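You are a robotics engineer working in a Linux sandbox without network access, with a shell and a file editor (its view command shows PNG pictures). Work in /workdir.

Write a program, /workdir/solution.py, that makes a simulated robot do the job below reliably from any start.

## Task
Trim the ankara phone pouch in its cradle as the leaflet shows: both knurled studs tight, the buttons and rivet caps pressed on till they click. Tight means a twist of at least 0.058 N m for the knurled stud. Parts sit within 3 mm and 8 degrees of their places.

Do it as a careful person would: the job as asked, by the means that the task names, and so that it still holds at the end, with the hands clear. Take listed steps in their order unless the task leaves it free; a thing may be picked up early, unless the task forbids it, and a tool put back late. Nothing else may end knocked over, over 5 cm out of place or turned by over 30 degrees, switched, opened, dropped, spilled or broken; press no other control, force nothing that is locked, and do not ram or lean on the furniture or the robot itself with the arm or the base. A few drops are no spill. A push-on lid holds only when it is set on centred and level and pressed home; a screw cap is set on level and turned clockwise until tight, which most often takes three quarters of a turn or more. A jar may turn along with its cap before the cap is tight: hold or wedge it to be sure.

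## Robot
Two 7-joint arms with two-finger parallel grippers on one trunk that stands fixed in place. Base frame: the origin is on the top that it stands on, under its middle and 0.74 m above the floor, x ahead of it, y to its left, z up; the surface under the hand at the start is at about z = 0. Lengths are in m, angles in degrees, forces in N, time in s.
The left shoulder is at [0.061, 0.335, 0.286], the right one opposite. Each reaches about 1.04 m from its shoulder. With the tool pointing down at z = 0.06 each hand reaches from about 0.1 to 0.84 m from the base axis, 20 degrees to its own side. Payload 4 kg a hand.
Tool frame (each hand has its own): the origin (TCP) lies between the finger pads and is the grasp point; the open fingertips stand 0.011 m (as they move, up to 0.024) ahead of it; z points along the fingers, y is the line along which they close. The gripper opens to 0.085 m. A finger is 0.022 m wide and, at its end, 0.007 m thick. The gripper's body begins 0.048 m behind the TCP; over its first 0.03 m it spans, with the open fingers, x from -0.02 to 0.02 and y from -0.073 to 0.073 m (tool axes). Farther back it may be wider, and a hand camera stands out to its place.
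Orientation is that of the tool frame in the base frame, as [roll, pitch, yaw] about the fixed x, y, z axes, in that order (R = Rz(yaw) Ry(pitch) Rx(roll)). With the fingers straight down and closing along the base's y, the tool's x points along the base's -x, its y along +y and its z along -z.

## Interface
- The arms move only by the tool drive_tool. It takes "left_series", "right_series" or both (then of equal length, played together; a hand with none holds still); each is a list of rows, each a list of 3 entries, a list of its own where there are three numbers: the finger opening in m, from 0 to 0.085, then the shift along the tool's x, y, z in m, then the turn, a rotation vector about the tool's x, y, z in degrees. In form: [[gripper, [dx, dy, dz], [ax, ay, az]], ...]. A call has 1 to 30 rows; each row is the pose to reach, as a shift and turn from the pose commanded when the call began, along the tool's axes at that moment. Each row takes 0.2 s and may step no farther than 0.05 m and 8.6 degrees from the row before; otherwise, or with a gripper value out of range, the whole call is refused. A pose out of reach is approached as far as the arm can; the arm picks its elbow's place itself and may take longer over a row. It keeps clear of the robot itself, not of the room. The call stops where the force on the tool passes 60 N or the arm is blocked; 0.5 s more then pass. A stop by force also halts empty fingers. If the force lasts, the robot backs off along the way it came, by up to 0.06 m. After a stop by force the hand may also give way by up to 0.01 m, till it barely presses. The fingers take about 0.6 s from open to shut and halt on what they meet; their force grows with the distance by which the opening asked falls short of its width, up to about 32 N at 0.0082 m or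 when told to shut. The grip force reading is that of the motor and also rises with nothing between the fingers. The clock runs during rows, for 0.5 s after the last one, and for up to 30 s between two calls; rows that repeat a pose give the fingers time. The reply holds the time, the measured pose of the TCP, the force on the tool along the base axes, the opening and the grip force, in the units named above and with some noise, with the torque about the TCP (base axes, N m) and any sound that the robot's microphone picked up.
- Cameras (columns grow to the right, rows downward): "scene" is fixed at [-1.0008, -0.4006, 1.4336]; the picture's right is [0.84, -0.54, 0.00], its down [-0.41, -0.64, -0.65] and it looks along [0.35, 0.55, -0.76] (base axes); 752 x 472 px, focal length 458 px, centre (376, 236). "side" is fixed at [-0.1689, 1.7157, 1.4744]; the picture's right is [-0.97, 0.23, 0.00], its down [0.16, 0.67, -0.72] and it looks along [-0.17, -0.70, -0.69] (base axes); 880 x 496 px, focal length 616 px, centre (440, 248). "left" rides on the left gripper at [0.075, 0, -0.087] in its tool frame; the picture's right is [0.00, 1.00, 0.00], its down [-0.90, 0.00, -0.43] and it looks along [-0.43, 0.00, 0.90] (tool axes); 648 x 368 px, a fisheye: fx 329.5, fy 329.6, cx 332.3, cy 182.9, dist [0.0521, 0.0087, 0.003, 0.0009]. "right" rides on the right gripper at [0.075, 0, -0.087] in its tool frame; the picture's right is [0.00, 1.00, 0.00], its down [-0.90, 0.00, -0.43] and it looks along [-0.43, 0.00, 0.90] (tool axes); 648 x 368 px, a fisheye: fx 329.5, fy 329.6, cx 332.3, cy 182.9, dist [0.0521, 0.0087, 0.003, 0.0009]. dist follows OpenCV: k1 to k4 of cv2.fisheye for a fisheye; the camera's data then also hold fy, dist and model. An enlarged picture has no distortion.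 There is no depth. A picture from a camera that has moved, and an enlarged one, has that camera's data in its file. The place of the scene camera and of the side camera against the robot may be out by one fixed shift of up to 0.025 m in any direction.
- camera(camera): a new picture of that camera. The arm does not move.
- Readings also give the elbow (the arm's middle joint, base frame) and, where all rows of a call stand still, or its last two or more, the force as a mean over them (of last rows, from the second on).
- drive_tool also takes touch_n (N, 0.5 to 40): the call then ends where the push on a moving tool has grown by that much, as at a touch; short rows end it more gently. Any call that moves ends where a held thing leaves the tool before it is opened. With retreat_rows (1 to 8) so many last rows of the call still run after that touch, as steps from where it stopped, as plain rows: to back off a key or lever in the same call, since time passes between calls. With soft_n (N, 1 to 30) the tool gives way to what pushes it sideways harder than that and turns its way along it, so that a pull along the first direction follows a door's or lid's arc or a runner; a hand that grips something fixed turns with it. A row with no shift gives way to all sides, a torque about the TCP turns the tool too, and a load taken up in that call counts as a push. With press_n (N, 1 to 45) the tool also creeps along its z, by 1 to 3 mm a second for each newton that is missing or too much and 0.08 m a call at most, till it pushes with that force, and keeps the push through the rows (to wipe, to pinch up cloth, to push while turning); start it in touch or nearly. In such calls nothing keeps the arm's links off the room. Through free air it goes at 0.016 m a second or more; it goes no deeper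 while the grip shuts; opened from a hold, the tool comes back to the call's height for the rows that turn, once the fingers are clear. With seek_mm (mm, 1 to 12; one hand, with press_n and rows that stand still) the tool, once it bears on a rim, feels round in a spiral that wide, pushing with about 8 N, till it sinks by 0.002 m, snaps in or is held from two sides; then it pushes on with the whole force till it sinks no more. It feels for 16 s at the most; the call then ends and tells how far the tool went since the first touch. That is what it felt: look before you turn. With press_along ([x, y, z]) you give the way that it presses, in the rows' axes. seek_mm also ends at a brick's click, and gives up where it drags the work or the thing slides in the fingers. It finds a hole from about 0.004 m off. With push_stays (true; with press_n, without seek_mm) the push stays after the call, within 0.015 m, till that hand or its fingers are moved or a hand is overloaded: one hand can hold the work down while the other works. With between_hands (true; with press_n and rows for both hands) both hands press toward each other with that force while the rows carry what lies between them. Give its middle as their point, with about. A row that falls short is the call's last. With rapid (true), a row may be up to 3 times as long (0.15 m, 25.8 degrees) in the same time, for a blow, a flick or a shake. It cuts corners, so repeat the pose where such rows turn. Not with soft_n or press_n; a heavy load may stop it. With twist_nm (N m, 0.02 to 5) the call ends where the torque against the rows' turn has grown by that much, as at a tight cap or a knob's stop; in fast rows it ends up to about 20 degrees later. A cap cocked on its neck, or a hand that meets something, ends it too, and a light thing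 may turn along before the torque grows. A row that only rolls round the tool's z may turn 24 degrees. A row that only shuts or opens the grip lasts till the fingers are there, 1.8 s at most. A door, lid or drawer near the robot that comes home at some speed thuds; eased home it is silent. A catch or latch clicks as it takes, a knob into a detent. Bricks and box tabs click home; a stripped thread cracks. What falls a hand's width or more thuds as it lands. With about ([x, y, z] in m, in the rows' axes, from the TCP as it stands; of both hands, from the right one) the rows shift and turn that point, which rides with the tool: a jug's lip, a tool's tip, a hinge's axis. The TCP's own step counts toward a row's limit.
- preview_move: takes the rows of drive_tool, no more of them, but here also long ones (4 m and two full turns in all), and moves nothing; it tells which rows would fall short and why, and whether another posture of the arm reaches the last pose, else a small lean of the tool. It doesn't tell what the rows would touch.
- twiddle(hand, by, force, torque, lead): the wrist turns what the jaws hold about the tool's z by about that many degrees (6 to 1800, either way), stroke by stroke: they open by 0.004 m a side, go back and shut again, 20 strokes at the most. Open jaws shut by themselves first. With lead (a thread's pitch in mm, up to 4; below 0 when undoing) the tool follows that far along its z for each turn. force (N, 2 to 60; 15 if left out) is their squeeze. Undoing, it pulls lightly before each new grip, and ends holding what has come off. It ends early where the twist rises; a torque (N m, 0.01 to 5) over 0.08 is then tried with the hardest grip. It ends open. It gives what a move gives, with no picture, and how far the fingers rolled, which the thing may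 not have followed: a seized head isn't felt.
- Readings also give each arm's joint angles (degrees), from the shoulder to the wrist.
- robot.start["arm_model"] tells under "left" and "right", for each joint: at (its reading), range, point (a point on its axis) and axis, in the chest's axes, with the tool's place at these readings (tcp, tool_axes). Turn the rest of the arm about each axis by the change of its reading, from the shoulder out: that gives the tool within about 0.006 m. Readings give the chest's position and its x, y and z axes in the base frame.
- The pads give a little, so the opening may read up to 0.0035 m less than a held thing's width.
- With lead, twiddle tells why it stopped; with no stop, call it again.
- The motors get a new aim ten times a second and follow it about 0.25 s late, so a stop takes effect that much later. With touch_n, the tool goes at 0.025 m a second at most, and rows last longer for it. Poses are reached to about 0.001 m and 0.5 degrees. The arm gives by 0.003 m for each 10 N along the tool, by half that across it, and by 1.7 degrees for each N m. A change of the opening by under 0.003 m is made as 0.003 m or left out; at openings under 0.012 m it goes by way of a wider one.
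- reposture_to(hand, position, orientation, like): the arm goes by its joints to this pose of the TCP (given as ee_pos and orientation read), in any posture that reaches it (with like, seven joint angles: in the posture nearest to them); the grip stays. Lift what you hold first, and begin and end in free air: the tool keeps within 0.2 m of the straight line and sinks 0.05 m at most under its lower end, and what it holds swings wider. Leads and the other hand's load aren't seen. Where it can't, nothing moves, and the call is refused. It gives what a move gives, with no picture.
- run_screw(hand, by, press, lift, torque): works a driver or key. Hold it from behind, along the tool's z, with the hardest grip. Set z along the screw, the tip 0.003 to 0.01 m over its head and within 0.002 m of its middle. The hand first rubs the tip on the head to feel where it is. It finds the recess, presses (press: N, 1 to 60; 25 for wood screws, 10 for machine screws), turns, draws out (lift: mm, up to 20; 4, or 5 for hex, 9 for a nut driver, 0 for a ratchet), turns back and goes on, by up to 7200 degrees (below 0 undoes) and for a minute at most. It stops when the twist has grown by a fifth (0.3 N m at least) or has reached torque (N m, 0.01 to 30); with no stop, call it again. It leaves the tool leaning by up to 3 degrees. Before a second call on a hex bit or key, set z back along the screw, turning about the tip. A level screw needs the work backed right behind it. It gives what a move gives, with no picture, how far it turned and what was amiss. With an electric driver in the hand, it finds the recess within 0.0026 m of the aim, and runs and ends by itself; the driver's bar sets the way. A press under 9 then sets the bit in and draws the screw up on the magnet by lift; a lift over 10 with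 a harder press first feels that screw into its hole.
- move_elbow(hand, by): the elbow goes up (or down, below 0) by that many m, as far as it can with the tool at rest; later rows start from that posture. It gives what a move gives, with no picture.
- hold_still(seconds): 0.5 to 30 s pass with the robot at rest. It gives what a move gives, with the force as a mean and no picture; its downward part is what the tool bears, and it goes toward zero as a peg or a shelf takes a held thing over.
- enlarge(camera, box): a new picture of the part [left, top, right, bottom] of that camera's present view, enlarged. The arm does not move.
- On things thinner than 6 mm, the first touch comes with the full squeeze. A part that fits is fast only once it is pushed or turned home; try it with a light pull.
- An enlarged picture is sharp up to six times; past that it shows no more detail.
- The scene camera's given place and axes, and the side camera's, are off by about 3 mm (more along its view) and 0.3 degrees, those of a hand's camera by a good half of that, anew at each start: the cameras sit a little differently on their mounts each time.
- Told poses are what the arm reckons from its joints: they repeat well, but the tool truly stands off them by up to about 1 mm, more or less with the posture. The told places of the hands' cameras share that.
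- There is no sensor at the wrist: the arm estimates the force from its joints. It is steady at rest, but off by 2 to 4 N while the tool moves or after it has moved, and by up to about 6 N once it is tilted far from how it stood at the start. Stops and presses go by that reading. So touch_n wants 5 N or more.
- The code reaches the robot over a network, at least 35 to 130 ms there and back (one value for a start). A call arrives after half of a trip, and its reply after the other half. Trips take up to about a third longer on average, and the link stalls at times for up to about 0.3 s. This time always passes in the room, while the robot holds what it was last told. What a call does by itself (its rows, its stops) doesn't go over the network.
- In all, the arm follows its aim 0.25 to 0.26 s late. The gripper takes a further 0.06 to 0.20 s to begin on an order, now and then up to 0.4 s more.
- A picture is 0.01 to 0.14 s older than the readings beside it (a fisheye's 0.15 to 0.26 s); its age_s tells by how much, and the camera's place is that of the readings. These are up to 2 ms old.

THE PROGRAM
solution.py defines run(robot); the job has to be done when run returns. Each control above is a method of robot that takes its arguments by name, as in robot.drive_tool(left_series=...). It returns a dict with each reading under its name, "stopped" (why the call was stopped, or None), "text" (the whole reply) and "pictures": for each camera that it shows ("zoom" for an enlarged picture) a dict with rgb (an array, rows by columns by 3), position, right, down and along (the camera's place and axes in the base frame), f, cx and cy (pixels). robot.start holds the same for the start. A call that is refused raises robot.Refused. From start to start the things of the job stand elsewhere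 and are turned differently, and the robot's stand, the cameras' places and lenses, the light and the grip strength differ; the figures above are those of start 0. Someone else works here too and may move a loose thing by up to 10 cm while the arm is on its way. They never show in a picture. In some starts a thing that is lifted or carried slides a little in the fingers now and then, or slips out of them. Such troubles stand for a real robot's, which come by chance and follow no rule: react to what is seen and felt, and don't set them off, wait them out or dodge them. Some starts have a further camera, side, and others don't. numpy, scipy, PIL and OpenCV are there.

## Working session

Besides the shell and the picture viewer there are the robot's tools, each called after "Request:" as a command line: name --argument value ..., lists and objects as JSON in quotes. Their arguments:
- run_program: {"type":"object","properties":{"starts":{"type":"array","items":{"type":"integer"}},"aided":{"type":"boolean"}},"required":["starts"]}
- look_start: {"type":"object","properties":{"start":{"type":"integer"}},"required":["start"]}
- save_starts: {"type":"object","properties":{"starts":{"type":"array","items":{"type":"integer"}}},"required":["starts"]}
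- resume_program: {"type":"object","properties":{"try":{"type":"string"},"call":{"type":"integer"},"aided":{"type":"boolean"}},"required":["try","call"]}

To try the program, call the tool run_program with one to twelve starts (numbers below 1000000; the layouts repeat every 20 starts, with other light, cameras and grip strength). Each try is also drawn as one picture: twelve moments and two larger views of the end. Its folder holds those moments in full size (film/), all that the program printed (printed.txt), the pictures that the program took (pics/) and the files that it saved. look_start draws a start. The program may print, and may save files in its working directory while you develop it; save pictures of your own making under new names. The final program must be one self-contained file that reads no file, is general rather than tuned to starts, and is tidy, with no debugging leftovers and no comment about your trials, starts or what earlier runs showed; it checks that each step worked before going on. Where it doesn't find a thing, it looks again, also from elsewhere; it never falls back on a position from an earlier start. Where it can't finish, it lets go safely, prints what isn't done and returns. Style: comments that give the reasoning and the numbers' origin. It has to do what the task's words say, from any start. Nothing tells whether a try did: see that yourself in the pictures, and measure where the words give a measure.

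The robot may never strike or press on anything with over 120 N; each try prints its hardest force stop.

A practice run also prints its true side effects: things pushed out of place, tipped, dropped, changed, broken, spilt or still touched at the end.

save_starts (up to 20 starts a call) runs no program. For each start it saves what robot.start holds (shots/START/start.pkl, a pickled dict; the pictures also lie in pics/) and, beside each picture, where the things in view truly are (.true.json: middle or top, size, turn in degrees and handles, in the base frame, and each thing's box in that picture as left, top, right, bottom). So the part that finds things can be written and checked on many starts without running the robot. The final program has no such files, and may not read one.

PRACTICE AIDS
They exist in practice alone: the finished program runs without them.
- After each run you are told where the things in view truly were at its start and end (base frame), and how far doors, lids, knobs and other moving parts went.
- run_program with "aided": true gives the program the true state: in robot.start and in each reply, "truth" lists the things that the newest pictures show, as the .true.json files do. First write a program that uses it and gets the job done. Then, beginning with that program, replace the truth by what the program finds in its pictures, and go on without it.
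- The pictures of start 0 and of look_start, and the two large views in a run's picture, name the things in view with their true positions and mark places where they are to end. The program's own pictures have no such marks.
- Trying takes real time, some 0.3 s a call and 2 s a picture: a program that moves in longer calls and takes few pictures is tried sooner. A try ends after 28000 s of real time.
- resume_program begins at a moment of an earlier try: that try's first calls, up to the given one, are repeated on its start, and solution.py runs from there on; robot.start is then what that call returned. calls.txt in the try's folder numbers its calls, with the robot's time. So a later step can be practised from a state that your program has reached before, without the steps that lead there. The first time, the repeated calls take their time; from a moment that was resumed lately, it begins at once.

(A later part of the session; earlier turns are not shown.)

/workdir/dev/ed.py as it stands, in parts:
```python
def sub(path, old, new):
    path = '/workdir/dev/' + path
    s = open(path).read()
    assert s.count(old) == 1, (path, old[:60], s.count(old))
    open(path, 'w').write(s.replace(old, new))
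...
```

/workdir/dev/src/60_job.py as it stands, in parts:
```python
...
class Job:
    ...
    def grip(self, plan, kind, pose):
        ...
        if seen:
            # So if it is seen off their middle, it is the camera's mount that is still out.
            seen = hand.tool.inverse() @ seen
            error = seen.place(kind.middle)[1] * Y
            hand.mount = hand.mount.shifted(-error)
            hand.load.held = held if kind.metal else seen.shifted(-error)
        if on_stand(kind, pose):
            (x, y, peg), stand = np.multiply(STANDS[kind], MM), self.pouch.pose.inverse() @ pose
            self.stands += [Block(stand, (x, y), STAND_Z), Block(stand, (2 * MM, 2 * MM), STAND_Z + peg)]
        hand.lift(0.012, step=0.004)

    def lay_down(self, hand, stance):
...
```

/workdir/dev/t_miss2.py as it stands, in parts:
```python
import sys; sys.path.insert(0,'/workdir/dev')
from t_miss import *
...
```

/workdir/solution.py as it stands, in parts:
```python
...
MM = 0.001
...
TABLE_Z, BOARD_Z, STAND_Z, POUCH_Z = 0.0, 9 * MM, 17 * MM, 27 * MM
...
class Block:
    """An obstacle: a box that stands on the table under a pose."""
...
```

```bash
cd /workdir && cat dev/src/00_head.py dev/src/10_parts.py; cat dev/trace.py; cat dev/build.sh; sed -n 270,300p dev/src/60_job.py
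```

```text
"""Trim the ankara phone pouch as its leaflet shows.

The leaflet's order is: two strap loops, two knurled studs, the closing tab, the large
button, three covered buttons, the pocket band and two rivet caps.  Every part goes the
same way: it is found in survey pictures, measured from two sides close up, gripped,
measured again in the fingers over its pin, set down by touch, checked in a new picture,
and then screwed or pressed home.

Lengths are in m and angles in degrees.  Sizes of parts and fingers were measured in
enlarged hand-camera pictures; every place comes from the pictures of the present run.
"""
import copy
import itertools
import math
from dataclasses import dataclass, field, replace

import cv2
import numpy as np
from scipy.optimize import least_squares
from scipy.spatial import cKDTree
from scipy.spatial.transform import Rotation

MM = 0.001
X, Y, Z = np.eye(3)


class Trouble(Exception):
    """A step did not work; the text says what was seen or felt."""


def turn(axis, degrees):
    return Rotation.from_rotvec(np.multiply(axis, degrees), degrees=True).as_matrix()


def wrap(degrees, period=360.0):
    return (degrees + period / 2) % period - period / 2


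def ramp(value, low, high):
    return np.clip((value - low) / (high - low), 0.0, 1.0)


def norm(vector):
    return float(np.linalg.norm(vector))


@dataclass
class Pose:
    """A frame: its origin and its axes (as columns) in the frame that holds it."""
    at: np.ndarray
    axes: np.ndarray = field(default_factory=lambda: np.eye(3))

    @staticmethod
    def level(x, y, z, yaw=0.0):
        return Pose(np.array([x, y, z], float), turn(Z, yaw))

    @property
    def yaw(self):
        return math.degrees(math.atan2(self.axes[1, 0], self.axes[0, 0]))

    @property
    def tilt(self):
        return math.degrees(math.acos(np.clip(self.axes[2, 2], -1.0, 1.0)))

    def place(self, points):
        return np.asarray(points) @ self.axes.T + self.at

    def local(self, points):
        return (np.asarray(points) - self.at) @ self.axes

    def inverse(self):
        return Pose(-self.at @ self.axes, self.axes.T)

    def shifted(self, by):
        return Pose(self.at + by, self.axes)

    def nudged(self, step):
        """Shifted by step[:3] and turned about its origin by the rotation vector step[3:]."""
        return Pose(self.at + step[:3], turn(step[3:], 1.0) @ self.axes)

    def __matmul__(self, inner):
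        return Pose(self.place(inner.at), self.axes @ inner.axes)


# ------------------------------------------------------------------------------- parts

def circle(radius, z, x=0.0, y=0.0, count=32):
    angles = np.linspace(0, 2 * np.pi, count, endpoint=False)
    return np.c_[x + radius * np.cos(angles), y + radius * np.sin(angles), np.full(count, z)] * MM


@dataclass(eq=False)
class Kind:
    """A kind of thing.  Its frame stands in the middle of its underside, z up."""
    name: str
    colour: str
    bodies: list           # clouds of points, each the corners of a convex body
    rings: list            # (circle, +1 on the top or -1 underneath): holes and prints
    flat: bool = False
    metal: bool = False
    snaps: bool = False    # it is pressed onto its pin

    def __post_init__(self):
        self.cloud = np.concatenate(self.bodies)
        self.size = np.ptp(self.cloud, axis=0)
        self.middle = np.array([0.0, 0.0, self.size[2] / 2])

    def seam(self, inset):
        """40 points on each side of a rectangle that lies so far inside the top's edge."""
        corners = np.c_[rectangle(*(self.size[:2] / 2 - inset)), np.full(4, self.size[2])]
        return np.linspace(corners, np.roll(corners, -1, 0), 50, axis=1)[:, 5:-5].reshape(-1, 3)


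def turned(profile, x=0.0, y=0.0, count=48):
    """A turned body, from its (radius, height) profile in mm."""
    return np.concatenate([circle(r, z, x, y, count) for r, z in profile])


def domed_part(name, colour, radius, height, dome, chamfer=0.5, marks=(2.5,)):
    """A button or cap: a drum, its lower edge broken, under an elliptic dome."""
    profile = [(radius - chamfer, 0), (radius, chamfer)] + [
        (radius * math.cos(a) + 0.01, height - dome * (1 - math.sin(a)))
        for a in np.radians(range(0, 91, 15))]
    return Kind(name, colour, [turned(profile)], [(circle(r, 0), -1) for r in marks],
                metal=colour == "chrome", snaps=True)


def flat_part(name, colour, corners, holes, rounding):
    """A 4 mm thick patch with 5 mm holes and rounded edges."""
    edge = [(1.6 + rounding * math.sin(a), z + side * rounding * (1 - math.cos(a)))
            for z, side in ((0, 1), (4, -1)) for a in np.radians([0, 45, 90])]
    body = np.concatenate([turned(edge, x, y, 16)
                           for x, y in corners - (1.6 + rounding) * np.sign(corners)])
    return Kind(name, colour, [body], [(circle(2.5, 4, x, y, 16), 1) for x, y in holes], True)


def rectangle(half_x, half_y):
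    return [(half_x, half_y), (-half_x, half_y), (-half_x, -half_y), (half_x, -half_y)]


STRAP = flat_part("strap loop", "navy", rectangle(24, 10), [(-17, 0), (5, 0)], 0.4)
TAB = flat_part("closing tab", "yellow", [(34, 20), (-21.5, 20), (-34, 13), (-34, -13),
                                          (-21.5, -20), (34, -20)], [(-16, 0), (22, 0)], 1.1)
BAND = flat_part("pocket band", "navy", rectangle(24, 45), [(0, 34), (0, -34)], 1.4)
STUD = Kind("knurled stud", "yellow",
            [turned([(4.5, 0), (7.0, 3), (7.25, 3.5), (7.25, 11.4), (7.0, 12)])],
            [(circle(2.3, 12), 1), (circle(2.9, 0), -1), (circle(4.0, 0), -1)], metal=True)
LARGE = domed_part("large button", "navy", 13.5, 11, 3)
WHITE, ORANGE, GREEN = (domed_part(colour + " button", colour, 10.5, 10, 3)
                        for colour in ("white", "orange", "green"))
CAP = domed_part("rivet cap", "chrome", 7, 8.4, 2.4, 0.9, (3.05, 6.1))
KINDS = STRAP, STUD, TAB, LARGE, WHITE, ORANGE, GREEN, BAND, CAP
D_RING = np.roll(circle(11.5, 2, x=28), 8, axis=0)[:17]       # along a strap's brass wire

# Half the sides of the stands that the parts lie on at first, and the height of any peg, in mm.
STANDS = {STRAP: (20, 6, 0), TAB: (15, 11, 0), BAND: (13, 25, 0), LARGE: (9, 9, 5), CAP: (5, 5, 5),
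          **dict.fromkeys((WHITE, ORANGE, GREEN), (7, 7, 5)), STUD: (5, 5, 0)}

TABLE_Z, BOARD_Z, STAND_Z, POUCH_Z = 0.0, 9 * MM, 17 * MM, 27 * MM
LEVELS = TABLE_Z, BOARD_Z, STAND_Z, POUCH_Z, POUCH_Z + 4 * MM

# The pouch's frame lies in the middle of its top, x toward the tab's end and y toward the
# dotted stripe.  Its 4 mm pins have pointed tips; the two threaded posts are only chamfered.
CLOTH = Kind("pouch", "cloth", [np.c_[rectangle(90, 50), np.zeros(4)] * MM], [], True)
PIN_PLACES = [(-58, 34, 9.7), (-58, -34, 9.7), (-9, 31, 6.2), (-9, 0, 6.2), (-9, -31, 6.2),
              (31, 35, 6.2), (31, -35, 6.2), (38, 0, 10.2), (76, 0, 6.2)]
PINS = Kind("pins", "white",
            [turned([(2, 0), (2, h - 2.5), (0.9, h)], x, y, 16) for x, y, h in PIN_PLACES]
            + [turned([(2, 0), (2, 12.2), (1.3, 13)], 53, y, 16) for y in (35, -35)], [])


@dataclass(eq=False)
class Place:
    """Where a part belongs.  All in mm: its seat in the pouch's frame, the heights of its
    pins above the seat, and how high it rests there before it is fastened."""
    kind: Kind
    seat: tuple
    pins: tuple
    loose: float = 0.0

    def on(self, pouch):
        return pouch @ Pose.level(*np.multiply(self.seat, MM))

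    def holds(self, pouch, pose):
        """Whether a part at a pose sits on this place's pins.  A round part's middle can be
        there in no other way, which is well, since the tilt of bright metal is hard to see."""
        error = self.on(pouch).inverse() @ pose
        x, y, z = (error.place(self.kind.middle) - self.kind.middle) / MM
        askew = wrap(error.yaw, 180 if self.kind is BAND else 360)
        square = not self.kind.flat or (error.tilt < 5 and abs(askew) < 5)
        return square and math.hypot(x, y) < 2.5 and -3 < z < self.loose + 2.5


LEAFLET_STEPS = [
    Place(STRAP, (48, 35, 0), (6.2, 13)), Place(STRAP, (48, -35, 0), (6.2, 13)),
    Place(STUD, (53, 35, 4), (9,), 4.4), Place(STUD, (53, -35, 4), (9,), 4.4),
    Place(TAB, (54, 0, 0), (6.2, 10.2)),
    Place(LARGE, (38, 0, 4), (6.2,), 1.2),
    Place(WHITE, (-9, 31, 0), (6.2,), 1.2), Place(ORANGE, (-9, 0, 0), (6.2,), 1.2),
    Place(GREEN, (-9, -31, 0), (6.2,), 1.2),
    Place(BAND, (-58, 0, 0), (9.7, 9.7)),
    Place(CAP, (-58, 34, 4), (5.7,), 2.0), Place(CAP, (-58, -34, 4), (5.7,), 2.0)]


# ---- development tracing (not part of the final program)
import time as _time, traceback as _tb
_F = open("trace.txt", "w"); _S = dict(n=0, t=0.0, depth=0, truth=[])
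def _fmt(v):
    if isinstance(v, Pose):
        return "P(%.1f,%.1f,%.1f y%.1f t%.1f)" % (*(v.at * 1000), v.yaw, math.degrees(math.acos(np.clip(v.axes[2, 2], -1, 1))))
    if isinstance(v, Stance): return "S(%.1f,%.1f,%.1f y%.0f l%.0f)" % (*(v.at * 1000), v.yaw, v.lean)
    if isinstance(v, Plan): return "Plan(%.1f %s %s %s a%.0f%s)" % (v.cost, v.hand.side, _fmt(v.pick), _fmt(v.drop), v.aside * 1000, "" if v.to_seat else " TOP" if v.on_top else " BENCH")
    if isinstance(v, Hand): return v.side[0].upper()
    if isinstance(v, Kind): return v.name.split()[0]
    if isinstance(v, Place): return v.kind.name.split()[0] + str(v.seat[1])
    if isinstance(v, View): return "V"
    if isinstance(v, np.ndarray): return str(np.round(v * 1000, 1).tolist()) if v.size < 7 else "A"
    if isinstance(v, (float, np.floating)): return "%.4g" % v
    if isinstance(v, (list, tuple)): return "plans%d" % len(v) if v and isinstance(v[0], Plan) else "[" + ",".join(_fmt(x) for x in v[:4]) + "]"
    if isinstance(v, Job) or callable(v): return ""
    return str(v)[:40]
def _log(s):
    _F.write("%4d %5.0f %s%s\n" % (_S["n"], _S["t"], " " * _S["depth"], s)); _F.flush()
_move = Hand.move
def _mv(s, *g, **k):
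    try: _move(s, *g, **k)
    except Trouble: _log("move failed: aim %s at %s joints %s" % (_fmt(g[-1]), _fmt(s.stance), s.read("joint angles"))); raise
Hand.move = _mv
def _wrap(f, name, extra=None, enter=False):
    def g(*a, **k):
        if enter: _log("> %s %s" % (name, " ".join(_fmt(x) for x in a)))
        _S["depth"] += 1; t0 = _time.process_time()
        try: r = f(*a, **k)
        except Exception as e:
            _S["depth"] -= 1; _log("!! %s %s: %s" % (name, type(e).__name__, e)); raise
        _S["depth"] -= 1; dt = _time.process_time() - t0
        if not enter or r is not None:
            _log("%s %s -> %s%s%s" % (name, "" if enter else " ".join(_fmt(x) for x in a), _fmt(r), extra(a, r) if extra else "", " cpu%.1f" % dt if dt > 1.5 and not enter else ""))
        return r
    return g
def _truth(a, r):
    ks = [x.kind if isinstance(x, Place) else x for x in a if isinstance(x, (Kind, Place))]
    if not ks: return ""
    key = {"closing": "tab", "pocket": "band"}.get(ks[0].name.split()[0], ks[0].name.split()[0])
    return "  TRUE " + " ".join("%s y%s t%s" % (np.round(np.array(t["centre"]) * 1000).astype(int).tolist(), t["yaw"], t.get("tilt")) for t in _S["truth"] if key in t["name"] and "pouch" not in t["name"]) if _S["truth"] else ""
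for _n in ("survey", "calibrate", "fit", "grip", "set_down", "press_home", "screw_home", "inspect", "lay_down", "free_hands", "fasten", "study_band"):
    if hasattr(Job, _n): setattr(Job, _n, _wrap(getattr(Job, _n), _n, None, True))
for _n in ("draw_out", "choose", "refit", "sits", "feel_top"):
    if hasattr(Job, _n): setattr(Job, _n, _wrap(getattr(Job, _n), _n, _truth if _n != "choose" else None))
Job.lower = _wrap(Job.lower, "lower", lambda a, r: _truth(a, r))
Hand.unwind = _wrap(Hand.unwind, "unwind", lambda a, r: str(a[0].read("joint angles")))
Hand.check_hold = _wrap(Hand.check_hold, "hold", lambda a, r: " at %s mount %s" % (_fmt((a[0].tool @ a[0].load.held).at), _fmt(a[0].mount.at)) + " gap %.1f F %.0f W %s held %s" % (a[0].read("finger_gap") * 1000, a[0].read("grasp_force"), a[0].read("wrist_force"), _fmt(a[0].load.held.place(a[0].load.kind.middle))))
_loc = Pouch.locate
_eap = cv2.estimateAffinePartial2D
def _eap2(*a, **k):
    r = _eap(*a, **k); _S["inl"] = "%d/%d" % (r[1].sum(), len(a[0])); return r
cv2.estimateAffinePartial2D = _eap2
def _locate(s, v, *a):
    _S["inl"] = ""; r = _loc(s, v, *a); _S["copy"] or _log("locate %s %s %s" % (r, _fmt(s.pose), _S["inl"])); return r
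Pouch.locate = _locate
_wp = Pouch.without_print; _S["copy"] = False
def _wpr(s, v):
    _S["copy"] = True; r = _wp(s, v); _S["copy"] = False; return r
Pouch.without_print = _wpr
_fo = fit_outline
def fit_outline(v, k, p, *free):
    r = _fo(v, k, p, *free); _S.setdefault("q", []).append("%.2f" % r[0]); return r
_log0 = _log
def _log(s):
    q = _S.pop("q", None); _log0(s + (" q=" + ",".join(q[-2:]) if q else ""))
measure = _wrap(measure, "measure", _truth); solve_mount = _wrap(solve_mount, "solve_mount")
import pickle as _pk
_P = open("views.pkl", "wb")
def _keep(f):
    def g(s, *a):
        v = f(s, *a); _pk.dump((_S["n"], s.side, v.tool.at, v.tool.axes, s.mount.at, s.mount.axes), _P); _P.flush(); return v
    return g
Hand.enlarge, Hand.picture = _keep(Hand.enlarge), _keep(Hand.picture)
_cal = Job.calibrate
def _calib(s, h):
    _cal(s, h); p = s.pouch
    _pk.dump(dict(marks=p.marks, looks=p.looks.astype(np.uint8), print=p.print.astype(np.float16), foot=(s.leaflet.foot.at, s.leaflet.foot.axes),
                  mounts={h.side: (h.mount.at, h.mount.axes) for h in s.hands}), open("state.pkl", "wb"))
Job.calibrate = _calib
_settle = Hand.settle
def _st(s, goal, offset=np.zeros(3), **k):
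    n = _S["n"]; es = [goal - s.tool.place(offset)]; mv = s.move
    def move(*a, **kk): mv(*a, **kk); es.append(goal - s.tool.place(offset))
    s.move = move
    try: _settle(s, goal, offset, **k)
    finally: del s.move
    if norm(es[-1][:2]) > 0.0006 or _S["n"] - n > 5: _log("settle %s %s" % (s.side[0], " ".join(_fmt(e) for e in es)))
Hand.settle = _st
class _Robot:
    def __init__(s, r): s._r, s.start, s.Refused = r, r.start, r.Refused
    def __getattr__(s, name):
        def call(**k):
            _S["n"] += 1
            r = getattr(s._r, name)(**k); _S["t"] = r.get("t", _S["t"])
            if r.get("truth"):
                names = {t["name"] for t in r["truth"]}
                _S["truth"] = list(r["truth"]) + [t for t in _S["truth"] if t["name"] not in names]
            side = k.get("hand") or ("left" if "left_series" in k else "right")
            if name == "preview_move":
                if "every row is in reach" not in r["text"]: _log("preview: " + r["text"][:130].replace("\n", " "))
            elif name == "twiddle" or r.get("heard") or "press_n" in k or (r.get("stopped") and "touch_n" not in k):
                _log("%s %s z=%s F=%s heard=%s rolled=%s stop=%s" % (name, {x: k[x] for x in k if "series" not in x and x != "hand"}, r.get(side + "_ee_pos"), r.get(side + "_wrist_force"), r.get("heard"), r.get("fingers rolled"), str(r.get("stopped"))[:90]))
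            return r
        return call
_survey = Job.survey
def _sv(s, *a):
    _survey(s, *a)
    for k, ps in s.loose.items():
        if ps: _log("  loose %s %s%s" % (_fmt(k), " ".join("(%.0f,%.0f)" % tuple(p.at[:2] * 1000) for p in ps), _truth([k], 0)))
Job.survey = _sv
_sb = Job.study_band
def _sb2(s, h, p):
    _sb(s, h, p); _pk.dump(dict(marks=s.pouch.marks, looks=s.pouch.looks.astype(np.uint8)), open("state2.pkl", "wb"))
Job.study_band = _sb2
_run = run
_print = print
def print(*a): _log("PRINT " + " ".join(map(str, a))); _print(" ".join(map(str, a))[:70])
def run(robot):
    try: globals().get("_experiment", _run)(_Robot(robot))
    except Exception: _log(_tb.format_exc()); print("CRASH")
#!/bin/bash
# usage: dev/build.sh [extra.py]  -> solution.py (extra is appended, for experiments)
cd /workdir && cat dev/src/*.py $1 > solution.py && cat dev/src/*.py > dev/sol.py
        too little room, is first laid down on a free spot; less readily with each such move."""
        planner = self.planner(place.kind, pose)
        plans = planner.to_seat(self.hands, place) if pose.tilt < 0.01 else []
        if min((plan.cost for plan in plans), default=math.inf) > 12 + 8 * moves:
            plans += [replace(plan, cost=plan.cost + 12) for either in planner.both_ways()
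                      for plan in either.to_free_spot(self.hands)]
        plan = self.choose(plans)
        if not plan:
            raise Trouble(f"there is no room to grip the {place.kind.name}")
        return plan

    def draw_out(self, kind, pose):
        """Slides a flat part that has fallen where it can't be gripped toward more room; gives
        the stroke, if it made one."""
        if not kind.flat or on_stand(kind, pose):
            return None
        planner = self.planner(kind, pose)
        failures = self.failures_at(pose, 0.04)
        # From a cost of 13 on, the fingers would meet something.
        if any(plan.cost + 7 * failures < 13 for either in planner.both_ways()
               for hand in self.hands for plan in either.all_picks(hand)):
            return None
        plan = self.choose(planner.strokes(self.hands))
        if plan:
            hand, way = plan.hand, (plan.drop.at - plan.pick.at) * [1, 1, 0]
            hand.gap = 0.0
            self.travel(hand, plan.pick.shifted(0.015 * Z))
            touched = hand.sink(0.025 if plan.on_top else 0.018)
            if not plan.on_top:
                hand.back_off(MM * touched)
                hand.feel(way, step=2.5 * MM, force=10)
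```

```bash
cd /workdir && cat dev/src/40_hand.py
```

```text
# ------------------------------------------------------------------------------- hands

def attitude(yaw, lean):
    """Tool axes with the fingers down, leaning about the line along which they close.

    At yaw 0 the camera is on the robot's side; a lean above 0 tips the wrist away from it.
    """
    return turn(Z, yaw) @ turn(Y, lean) @ np.diag([-1.0, 1.0, -1.0])


def fingertip(gap):
    """How far the fingertips stand ahead of the TCP: they swing on links 57.5 mm long."""
    return math.sqrt(0.0575 ** 2 - (gap / 2 - 0.0055) ** 2) - 0.033


@dataclass
class Stance:
    """A pose of the tool.  Its yaw is not wrapped, so it also tells how the wrist is wound."""
    at: np.ndarray
    yaw: float
    lean: float = 0.0

    @property
    def pose(self):
        return Pose(self.at, attitude(self.yaw, self.lean))

    def shifted(self, by):
        return Stance(self.at + by, self.yaw, self.lean)

    def raised(self, z):
        return Stance(np.array([*self.at[:2], z]), self.yaw, self.lean)

    def near(self, other, distance, degrees):
        return (norm(self.at - other.at) < distance
                and math.hypot(self.yaw - other.yaw, self.lean - other.lean) < degrees)

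    def toward(self, goal, step, degrees):
        """Stances on the straight way to a goal, no farther apart than the two limits."""
        angle = math.hypot(goal.yaw - self.yaw, goal.lean - self.lean)
        count = max(1, math.ceil(norm(goal.at - self.at) / step), math.ceil(angle / degrees))
        return [Stance(self.at + (goal.at - self.at) * t, self.yaw + (goal.yaw - self.yaw) * t,
                       self.lean + (goal.lean - self.lean) * t)
                for t in np.arange(1, count + 1) / count]


@dataclass
class Load:
    """A part in the fingers: its pose in the tool's frame and its width between the pads."""
    kind: Kind
    held: Pose
    width: float


class Hand:
    """One arm with its gripper and camera."""

    OPEN = 0.085

    def __init__(self, robot, side):
        self.robot, self.side, self.reply = robot, side, robot.start
        self.mount = Pose(np.zeros(3))
        self.fisheye = View(robot.start["pictures"][side], self.tool, self.mount)
        model = robot.start["arm_model"][side]
        self.shoulder = np.add(robot.start["chest position"], model["point"][1])
        self.roll_sense = np.sign(model["axis"][6][2])      # the two arms are mirror images
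        self.gap, self.clicks = self.OPEN, 0
        self.load = None
        # The last joint turns 175 degrees either way, round about these yaws over the board.
        self.easy_yaw = -130.0 if side == "right" else -170.0
        self.resync()

    def read(self, name):
        return self.reply[f"{self.side}_{name}"]

    @property
    def tool(self):
        axes = Rotation.from_euler("xyz", self.read("orientation"), degrees=True).as_matrix()
        return Pose(np.array(self.read("ee_pos"), float), axes)

    @property
    def lowest(self):
        """The height of the fingertips' lower corner."""
        tip = fingertip(self.read("finger_gap"))
        return self.tool.place([[-11 * MM, 0, tip], [11 * MM, 0, tip]])[:, 2].min()

    def resync(self):
        """Takes the measured pose for the commanded one, from which rows are counted."""
        self.aim = self.tool
        across, along = self.aim.axes[:, 1], self.aim.axes[:, 2]
        yaw = math.degrees(math.atan2(-across[0], across[1]))
        lean = math.degrees(math.atan2(-along @ turn(Z, yaw) @ X, -along[2]))
        # The last joint's reading tells which way round the wrist is wound.
        roll = self.roll_sense * self.read("joint angles")[6]
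        excess = self.roll(Stance(self.aim.at, yaw, lean)) - roll
        self.stance = Stance(self.aim.at, yaw - 360 * round(excess / 360), lean)

    def wrist(self, stance):
        """The wrist's middle, 0.31 m behind the TCP, as seen from the shoulder."""
        return stance.pose.place(-0.3095 * Z) - self.shoulder

    def roll(self, stance):
        """About the angle that the last joint has at a stance."""
        x, y, _ = self.wrist(stance)
        return 180 + stance.yaw - math.degrees(math.atan2(y, x))

    def note(self, reply):
        self.reply = reply
        self.clicks += any(sound in str(reply.get("heard")) for sound in ("snap", "click"))
        return reply["stopped"]

    def rows(self, stances):
        steps = [self.aim.inverse() @ stance.pose for stance in stances]
        return [[self.gap, step.at.tolist(),
                 Rotation.from_matrix(step.axes).as_rotvec(degrees=True).tolist()] for step in steps]

    def play(self, stances, **options):
        """Drives through the stances; gives the reason if the robot stopped on the way."""
        for first in range(0, len(stances), 30):
            batch = stances[first:first + 30]
            turning = any((s.yaw, s.lean) != (self.stance.yaw, self.stance.lean) for s in batch)
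            stopped = self.note(self.robot.drive_tool(**{self.side + "_series": self.rows(batch)},
                                                      **options))
            if not stopped:
                self.stance, self.aim = batch[-1], batch[-1].pose
            elif turning:
                self.resync()
                return stopped
            else:
                self.stance = Stance(self.tool.at, self.stance.yaw, self.stance.lean)
                self.aim = self.stance.pose
                return stopped
        return None

    def move(self, *goals, step=0.04, rest=0):
        """Goes through free air; rest rows at the end let the arm settle for a picture."""
        for _ in range(2):
            path = [self.stance]
            for goal in goals:
                if goal is goals[-1] or not goal.near(path[-1], 3 * MM, 0.1):
                    path += path[-1].toward(goal, step, 7.5)
            stopped = self.play(path[1:] + [path[-1]] * rest)
            if stopped:
                raise Trouble(f"the {self.side} arm stopped: {stopped}")
            error = self.tool.inverse() @ self.aim
            if norm(error.at) < 5 * MM and Rotation.from_matrix(error.axes).magnitude() < 0.05:
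                return
            # Rows count from the commanded pose, which after a stop is known only to a degree;
            # over a long way that adds up, and a short second move makes it good.
            self.resync()
            goals = goals[-1:]
            if norm(self.read("wrist_force")) > 12:
                break
        raise Trouble(f"the {self.side} arm fell short of its aim")

    def settle(self, goal, offset=np.zeros(3), tolerance=0.4 * MM):
        """Brings a point that rides on the tool the last few mm to a goal, by the readings.

        The joints come to rest up to 1 mm off their aim.  About half of that stays from one
        small step to the next, so half of it is made good each time.
        """
        for _ in range(5):
            x, y, z = goal - self.tool.place(offset)
            if math.hypot(x, y) < tolerance and abs(z) < 0.7 * MM:
                return
            self.move(self.stance.shifted([x / 2, y / 2, np.clip(z, -1.2 * MM, 1.2 * MM)]))

    def feel(self, way, step, force):
        """Goes along a way until it touches; tells whether it did."""
        goal = self.stance.shifted(way)
        return self.play(self.stance.toward(goal, step, 7.5), touch_n=force) is not None

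    def sink(self, by, step=1.2 * MM, force=6):
        """Feels its way down.  Short rows keep the touch light."""
        return self.feel(-by * Z, step, force)

    def lift(self, by, step=0.01, rest=0):
        self.move(self.stance.shifted(by * Z), step=step, rest=rest)

    def push(self, force, seconds, way=np.zeros(3)):
        """Presses straight down, on the spot or along a level way, and then takes the load off:
        the arm has given 0.3 mm for each N."""
        shares = np.linspace(0, 1, round(seconds / 0.2))
        self.play([self.stance.shifted(share * way) for share in shares], press_n=force,
                  press_along=(-Z @ self.aim.axes).tolist())
        self.stance = Stance(self.tool.at - 0.3 * MM * force * Z, self.stance.yaw, self.stance.lean)
        self.aim = self.stance.pose
        self.back_off(0.0)

    def back_off(self, by):
        """Rises out of a contact, and counts from where the tool then is."""
        goal = self.stance.raised(self.tool.at[2] + by)
        self.play(self.stance.toward(goal, 0.008, 7.5) + [goal])
        self.stance = Stance(self.tool.at, self.stance.yaw, self.stance.lean)
        self.aim = self.stance.pose

    def set_gap(self, gap):
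        self.gap = float(np.clip(gap, 0.0, self.OPEN))
        self.play([self.stance] * 2)

    def holds_load(self):
        """The pads give up to 3.5 mm; empty fingers shut to the 5 mm less that is asked.  A firm
        hold reads 9 N or more."""
        return (bool(self.load) and -4 * MM < self.read("finger_gap") - self.load.width < 3 * MM
                and self.read("grasp_force") > 5)

    def check_hold(self):
        if not self.holds_load():
            raise Trouble(f"the {self.load.kind.name} is not in the fingers")

    def let_go(self):
        """Opens by 3 mm a side, which also fences in a part that would roll, and rises."""
        self.set_gap(self.load.width + 6 * MM if self.load else self.read("finger_gap") + 6 * MM)
        self.load = None
        self.back_off(0.02)

    def twiddle(self, **options):
        """Turns what the fingers hold, stroke by stroke; gives the reason if it ended early."""
        stopped = self.note(self.robot.twiddle(hand=self.side, **options))
        self.resync()
        return stopped

    def comfortable(self, stance):
        """Whether the wrist is well inside the 0.243 to 0.73 m from the shoulder that the elbow
        allows, and the last joint well inside its 175 degrees."""
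        return 0.265 < norm(self.wrist(stance)) < 0.71 and abs(self.roll(stance)) < 155

    @property
    def contorted(self):
        """Reaching across the trunk can leave the shoulder bent over backward."""
        first, second, *_ = self.read("joint angles")
        return abs(first) > 140 or second < -15

    def unwind(self, stance):
        """Goes by the joints to a stance, in a posture like the one that the arm began in."""
        angles = Rotation.from_matrix(stance.pose.axes).as_euler("xyz", degrees=True)
        self.note(self.robot.reposture_to(hand=self.side, position=stance.at.tolist(),
                                          orientation=angles.tolist(),
                                          like=list(self.robot.start[self.side + "_joint angles"])))
        self.resync()

    def reaches(self, goals):
        """Asks the robot whether it can go through these stances from where it is."""
        path = [self.stance]
        for goal in goals:
            path += path[-1].toward(goal, 1.0, 100.0)
        try:
            reply = self.robot.preview_move(**{self.side + "_series": self.rows(path[1:])})
        except self.robot.Refused:
            return False
        return "every row is in reach" in reply["text"]

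    def picture(self):
        reply = self.robot.camera(camera=self.side)
        return View(reply["pictures"][self.side], self.tool, self.mount)

    def enlarge(self, box):
        reply = self.robot.enlarge(camera=self.side, box=[int(edge) for edge in box])
        return View(reply["pictures"]["zoom"], self.tool, self.mount)

    def look(self, point, radius):
        """An enlarged picture of what lies within a radius of a point."""
        self.fisheye.tool = self.tool
        self.fisheye.remount(self.mount)
        size = np.array(self.fisheye.rgb.shape[1::-1])
        # A box of 108 px is enlarged six times; a smaller one would show no more.
        half = np.clip(radius * self.fisheye.scale(point), 54, 170)
        middle = np.clip(self.fisheye.project(point), 20, size - 20)
        extent = np.minimum(half, np.minimum(middle, size - middle))
        return self.enlarge([*(middle - extent), *(middle + extent)])
```

```bash
cd /workdir; cat dev/x_drops.py; cat dev/x_round.py; cat dev/fail.sh
```

```text
# ---- practice only: lets go of parts in mid-carry, to exercise the recovery
_DROP = dict(left=0, rng=None, on=False)
class _Injected(Exception): pass
_travel0 = Job.travel
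def _travel(s, hand, goal, step=0.04, rest=2):
    rng = _DROP["rng"]
    if hand.load and _DROP["on"] and _DROP["left"] > 0:
        _DROP["left"] -= 1
        s.clear_way_for(hand)
        path = [hand.stance]
        for g in s.route(hand.stance, goal):
            if not g.near(path[-1], 3 * MM, 0.1): path += path[-1].toward(g, step, 7.5)
        k = int(rng.integers(1, len(path) - 1))
        path = path[1:k + 3]
        if len(path) > 12: hand.play(path[:-12]); k -= len(path) - 12; path = path[-12:]
        rows = hand.rows(path)
        for row in rows[k - 1:]: row[0] = hand.load.width + 5 * MM
        hand.gap = rows[-1][0]
        hand.note(s.robot.drive_tool(**{hand.side + "_series": rows})); hand.resync()
        _log("INJECT %s at %s" % (_fmt(hand.load.kind), _fmt(path[k - 1])))
        raise _Injected()
    _travel0(s, hand, goal, step, rest)
Job.travel = _travel
_sd = Job.set_down
def _set_down(s, *a):
    _DROP["on"] = True
    try: _sd(s, *a)
    finally: _DROP["on"] = False
Job.set_down = _set_down
Job.screw_home = lambda s, hand, place: None
def print(*a):
    _log("PRINT " + " ".join(map(str, a)))
    if not str(a[0]).startswith("Mishap"): _print(" ".join(map(str, a))[:70])
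def _experiment(robot):
    _DROP["rng"] = np.random.default_rng(int(robot.start["pictures"]["right"]["rgb"].sum()))
    job = Job(robot)
    job.persist(job.prepare)
    for step, count in _STEPS.items():
        place, first = LEAFLET_STEPS[step], 0
        _DROP["left"] = count
        while True:
            t0, n0 = _S["t"], _S["n"]
            job.heard, job.failures, job.astray = job.right.clicks + job.left.clicks, [], False
            result = "FAILED"
            for job.attempt in range(first, 7):
                try:
                    if job.attempt: job.free_hands(); job.survey()
                    job.fit(place); result = "ok"; break
                except _Injected: result = "again"; break
                except (Trouble, robot.Refused) as trouble: print(f"Mishap: {trouble}")
            if first or result == "FAILED":
                _log("RESULT %s %s attempts %d time %.0f from %d%s" % (_fmt(place), result, job.attempt, _S["t"] - t0, n0, _truth([place], 0) if result == "FAILED" else ""))
            first = 1
            if result != "again": break
        if result == "FAILED":
            print("failed", _fmt(place))
            if place.kind.flat: break
            job.free_hands(); job.done.append(place); job.survey()
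    job.free_hands()

_STEPS = {0: 1, 1: 0, 2: 1, 3: 1, 4: 1, 5: 2, 6: 1, 7: 1, 8: 1, 9: 1, 10: 2, 11: 1}
#!/bin/bash
# the last injected drop of a run, briefly
f=/workdir/runs/$1/trace.txt
n=$(grep -an INJECT $f | tail -1 | cut -d: -f1)
tail -n +$n $f | grep -a "INJECT\|measure\|choose \|draw_out.*True\|refit\|Mishap\|RESULT\|hold \|lower\|lay_down" | grep -av "injected" | sed 's/\[V,V\] //g; s/ mount [^]]*\]//; s/ cpu[0-9.]*//; s/\[60, [0-9]*, 9\] y90.0 t0//; s/  */ /g' | cut -c1-${3:-175} | head -${2:-14}
```

```bash
cd /workdir && python3 - <<'E'
import sys
sys.path.insert(0,'/workdir/dev')
from ed import sub
sub('src/60_job.py', """            self.stands += [Block(stand, (x, y), STAND_Z), Block(stand, (2 * MM, 2 * MM), STAND_Z + peg)]
""", """            self.stands += [Block(stand, (x, y), STAND_Z),
                            Block(stand, (2 * MM, 2 * MM), STAND_Z + peg)]
""")
E
bash dev/build.sh; awk 'length>104' solution.py; rm -rf dev/src_v14; cp -r dev/src dev/src_v14; cat dev/t_miss2.py; (time python3 dev/t_nom.py) 2>&1 | tail -15
```

```text
import sys; sys.path.insert(0,'/workdir/dev')
from t_miss import *
AT=[(.362,-.021,-90),(.362,-.116,-90),None,None,(.287,-.041,-90),(.287,-.115,0),(.272,.305,0),(.272,.415,0),(.272,.36,0),(.377,.34,-90),(.352,.415,0),(.407,.415,0)]
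def solids(dx,dy,n,stands=True):
    pouch=Pose.level(.3025+dx,.1505+dy,.027,-89.6); b=fixture_blocks(pouch)+[block_of(p.kind,p.on(pouch)) for p in LEAFLET_STEPS[:n]]
    for p,a in list(zip(LEAFLET_STEPS,AT))[:n+1]:
        if a and stands: b.append(Block(Pose.level(a[0]+dx,a[1]+dy,0,a[2]),tuple(np.multiply(STANDS[p.kind][:2],MM)),STAND_Z))
    return b
def go(run,cs,kind,so,z=.021):
    v=views_of(run,cs); r=measure(v,v,kind,near_of(v[-1],z),so); return '%d:%s'%(cs[0],r and '%.2f%s'%(r[0],P(r[1],kind)))
if __name__=='__main__':
    print('large',*[go('032_start114',cs,LARGE,solids(0,.05,5)) for cs in ((359,361),(415,417),(464,466),(364,366),(409,411),(469,471),(353,355))])
    print('cap',*[go('032_start111',cs,CAP,solids(-.05,0,11)) for cs in ((571,573),(655,657),(795,797),(632,634),(719,721),(626,628),(708,710),(789,791),(643,645),(736,738))])
    print('cap, stands unknown',*[go('032_start111',cs,CAP,solids(-.05,0,11,False)) for cs in ((795,797),(632,634),(638,640),(714,716),(719,721),(725,727))])
    print('stud',*[go('032_start119',cs,STUD,solids(0,0,3),.011) for cs in ((236,238),(248,250),(254,256),(265,267))])
0 lar 0.0 l y-165 l0>-165 a0 | whi 0.0 r y-135 l0>-135 a0 | ora 2.0 l y-165 l-6>-165 a0 | gre 2.8 r y-150 l6>-150 a-4 | poc 4.4 l y-180 l0>-180 a0 | riv 0.0 l y-165 l0>-165 a0 | riv 1.6 l y-105 l6>-105 a0
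4 lar 0.0 l y-165 l0>-165 a0 | whi 1.5 r y-135 l6>-135 a0 | ora 4.8 l y-165 l-12>-165 a-4 | gre 6.3 l y-165 l-18>-165 a-4 | poc 7.9 l y-180 l-12>-180 a0 | riv 1.8 l y-90 l6>-90 a0 | riv 6.3 l y-165 l-18>-165 a-4
5 lar 0.0 l y-165 l0>-165 a0 | whi 1.5 r y-135 l6>-135 a0 | ora 2.0 l y-165 l-6>-165 a0 | gre 2.0 l y-165 l-6>-165 a0 | poc 6.4 l y-180 l-6>-180 a0 | riv 0.0 l y-165 l0>-165 a0 | riv 2.0 l y-180 l-6>-180 a0
7 lar 0.0 l y-165 l0>-165 a0 | whi 3.3 l y-165 l-6>-165 a4 | ora 1.3 l y-180 l0>-180 a4 | gre 2.0 l y-195 l-6>-195 a0 | poc 6.4 l y-180 l-6>-180 a0 | riv 0.0 l y-165 l0>-165 a0 | riv 3.5 l y-165 l-12>-165 a0
11 lar 0.0 l y-165 l0>-165 a0 | whi 0.0 r y-135 l0>-135 a0 | ora 6.3 l y-165 l-18>-165 a-4 | gre 1.5 r y-165 l6>-165 a0 | poc 6.4 l y-180 l-6>-180 a0 | riv 0.0 l y-165 l0>-165 a0 | riv 3.5 l y-180 l-12>-180 a0

real	0m21.522s
user	0m21.602s
sys	0m0.044s
```

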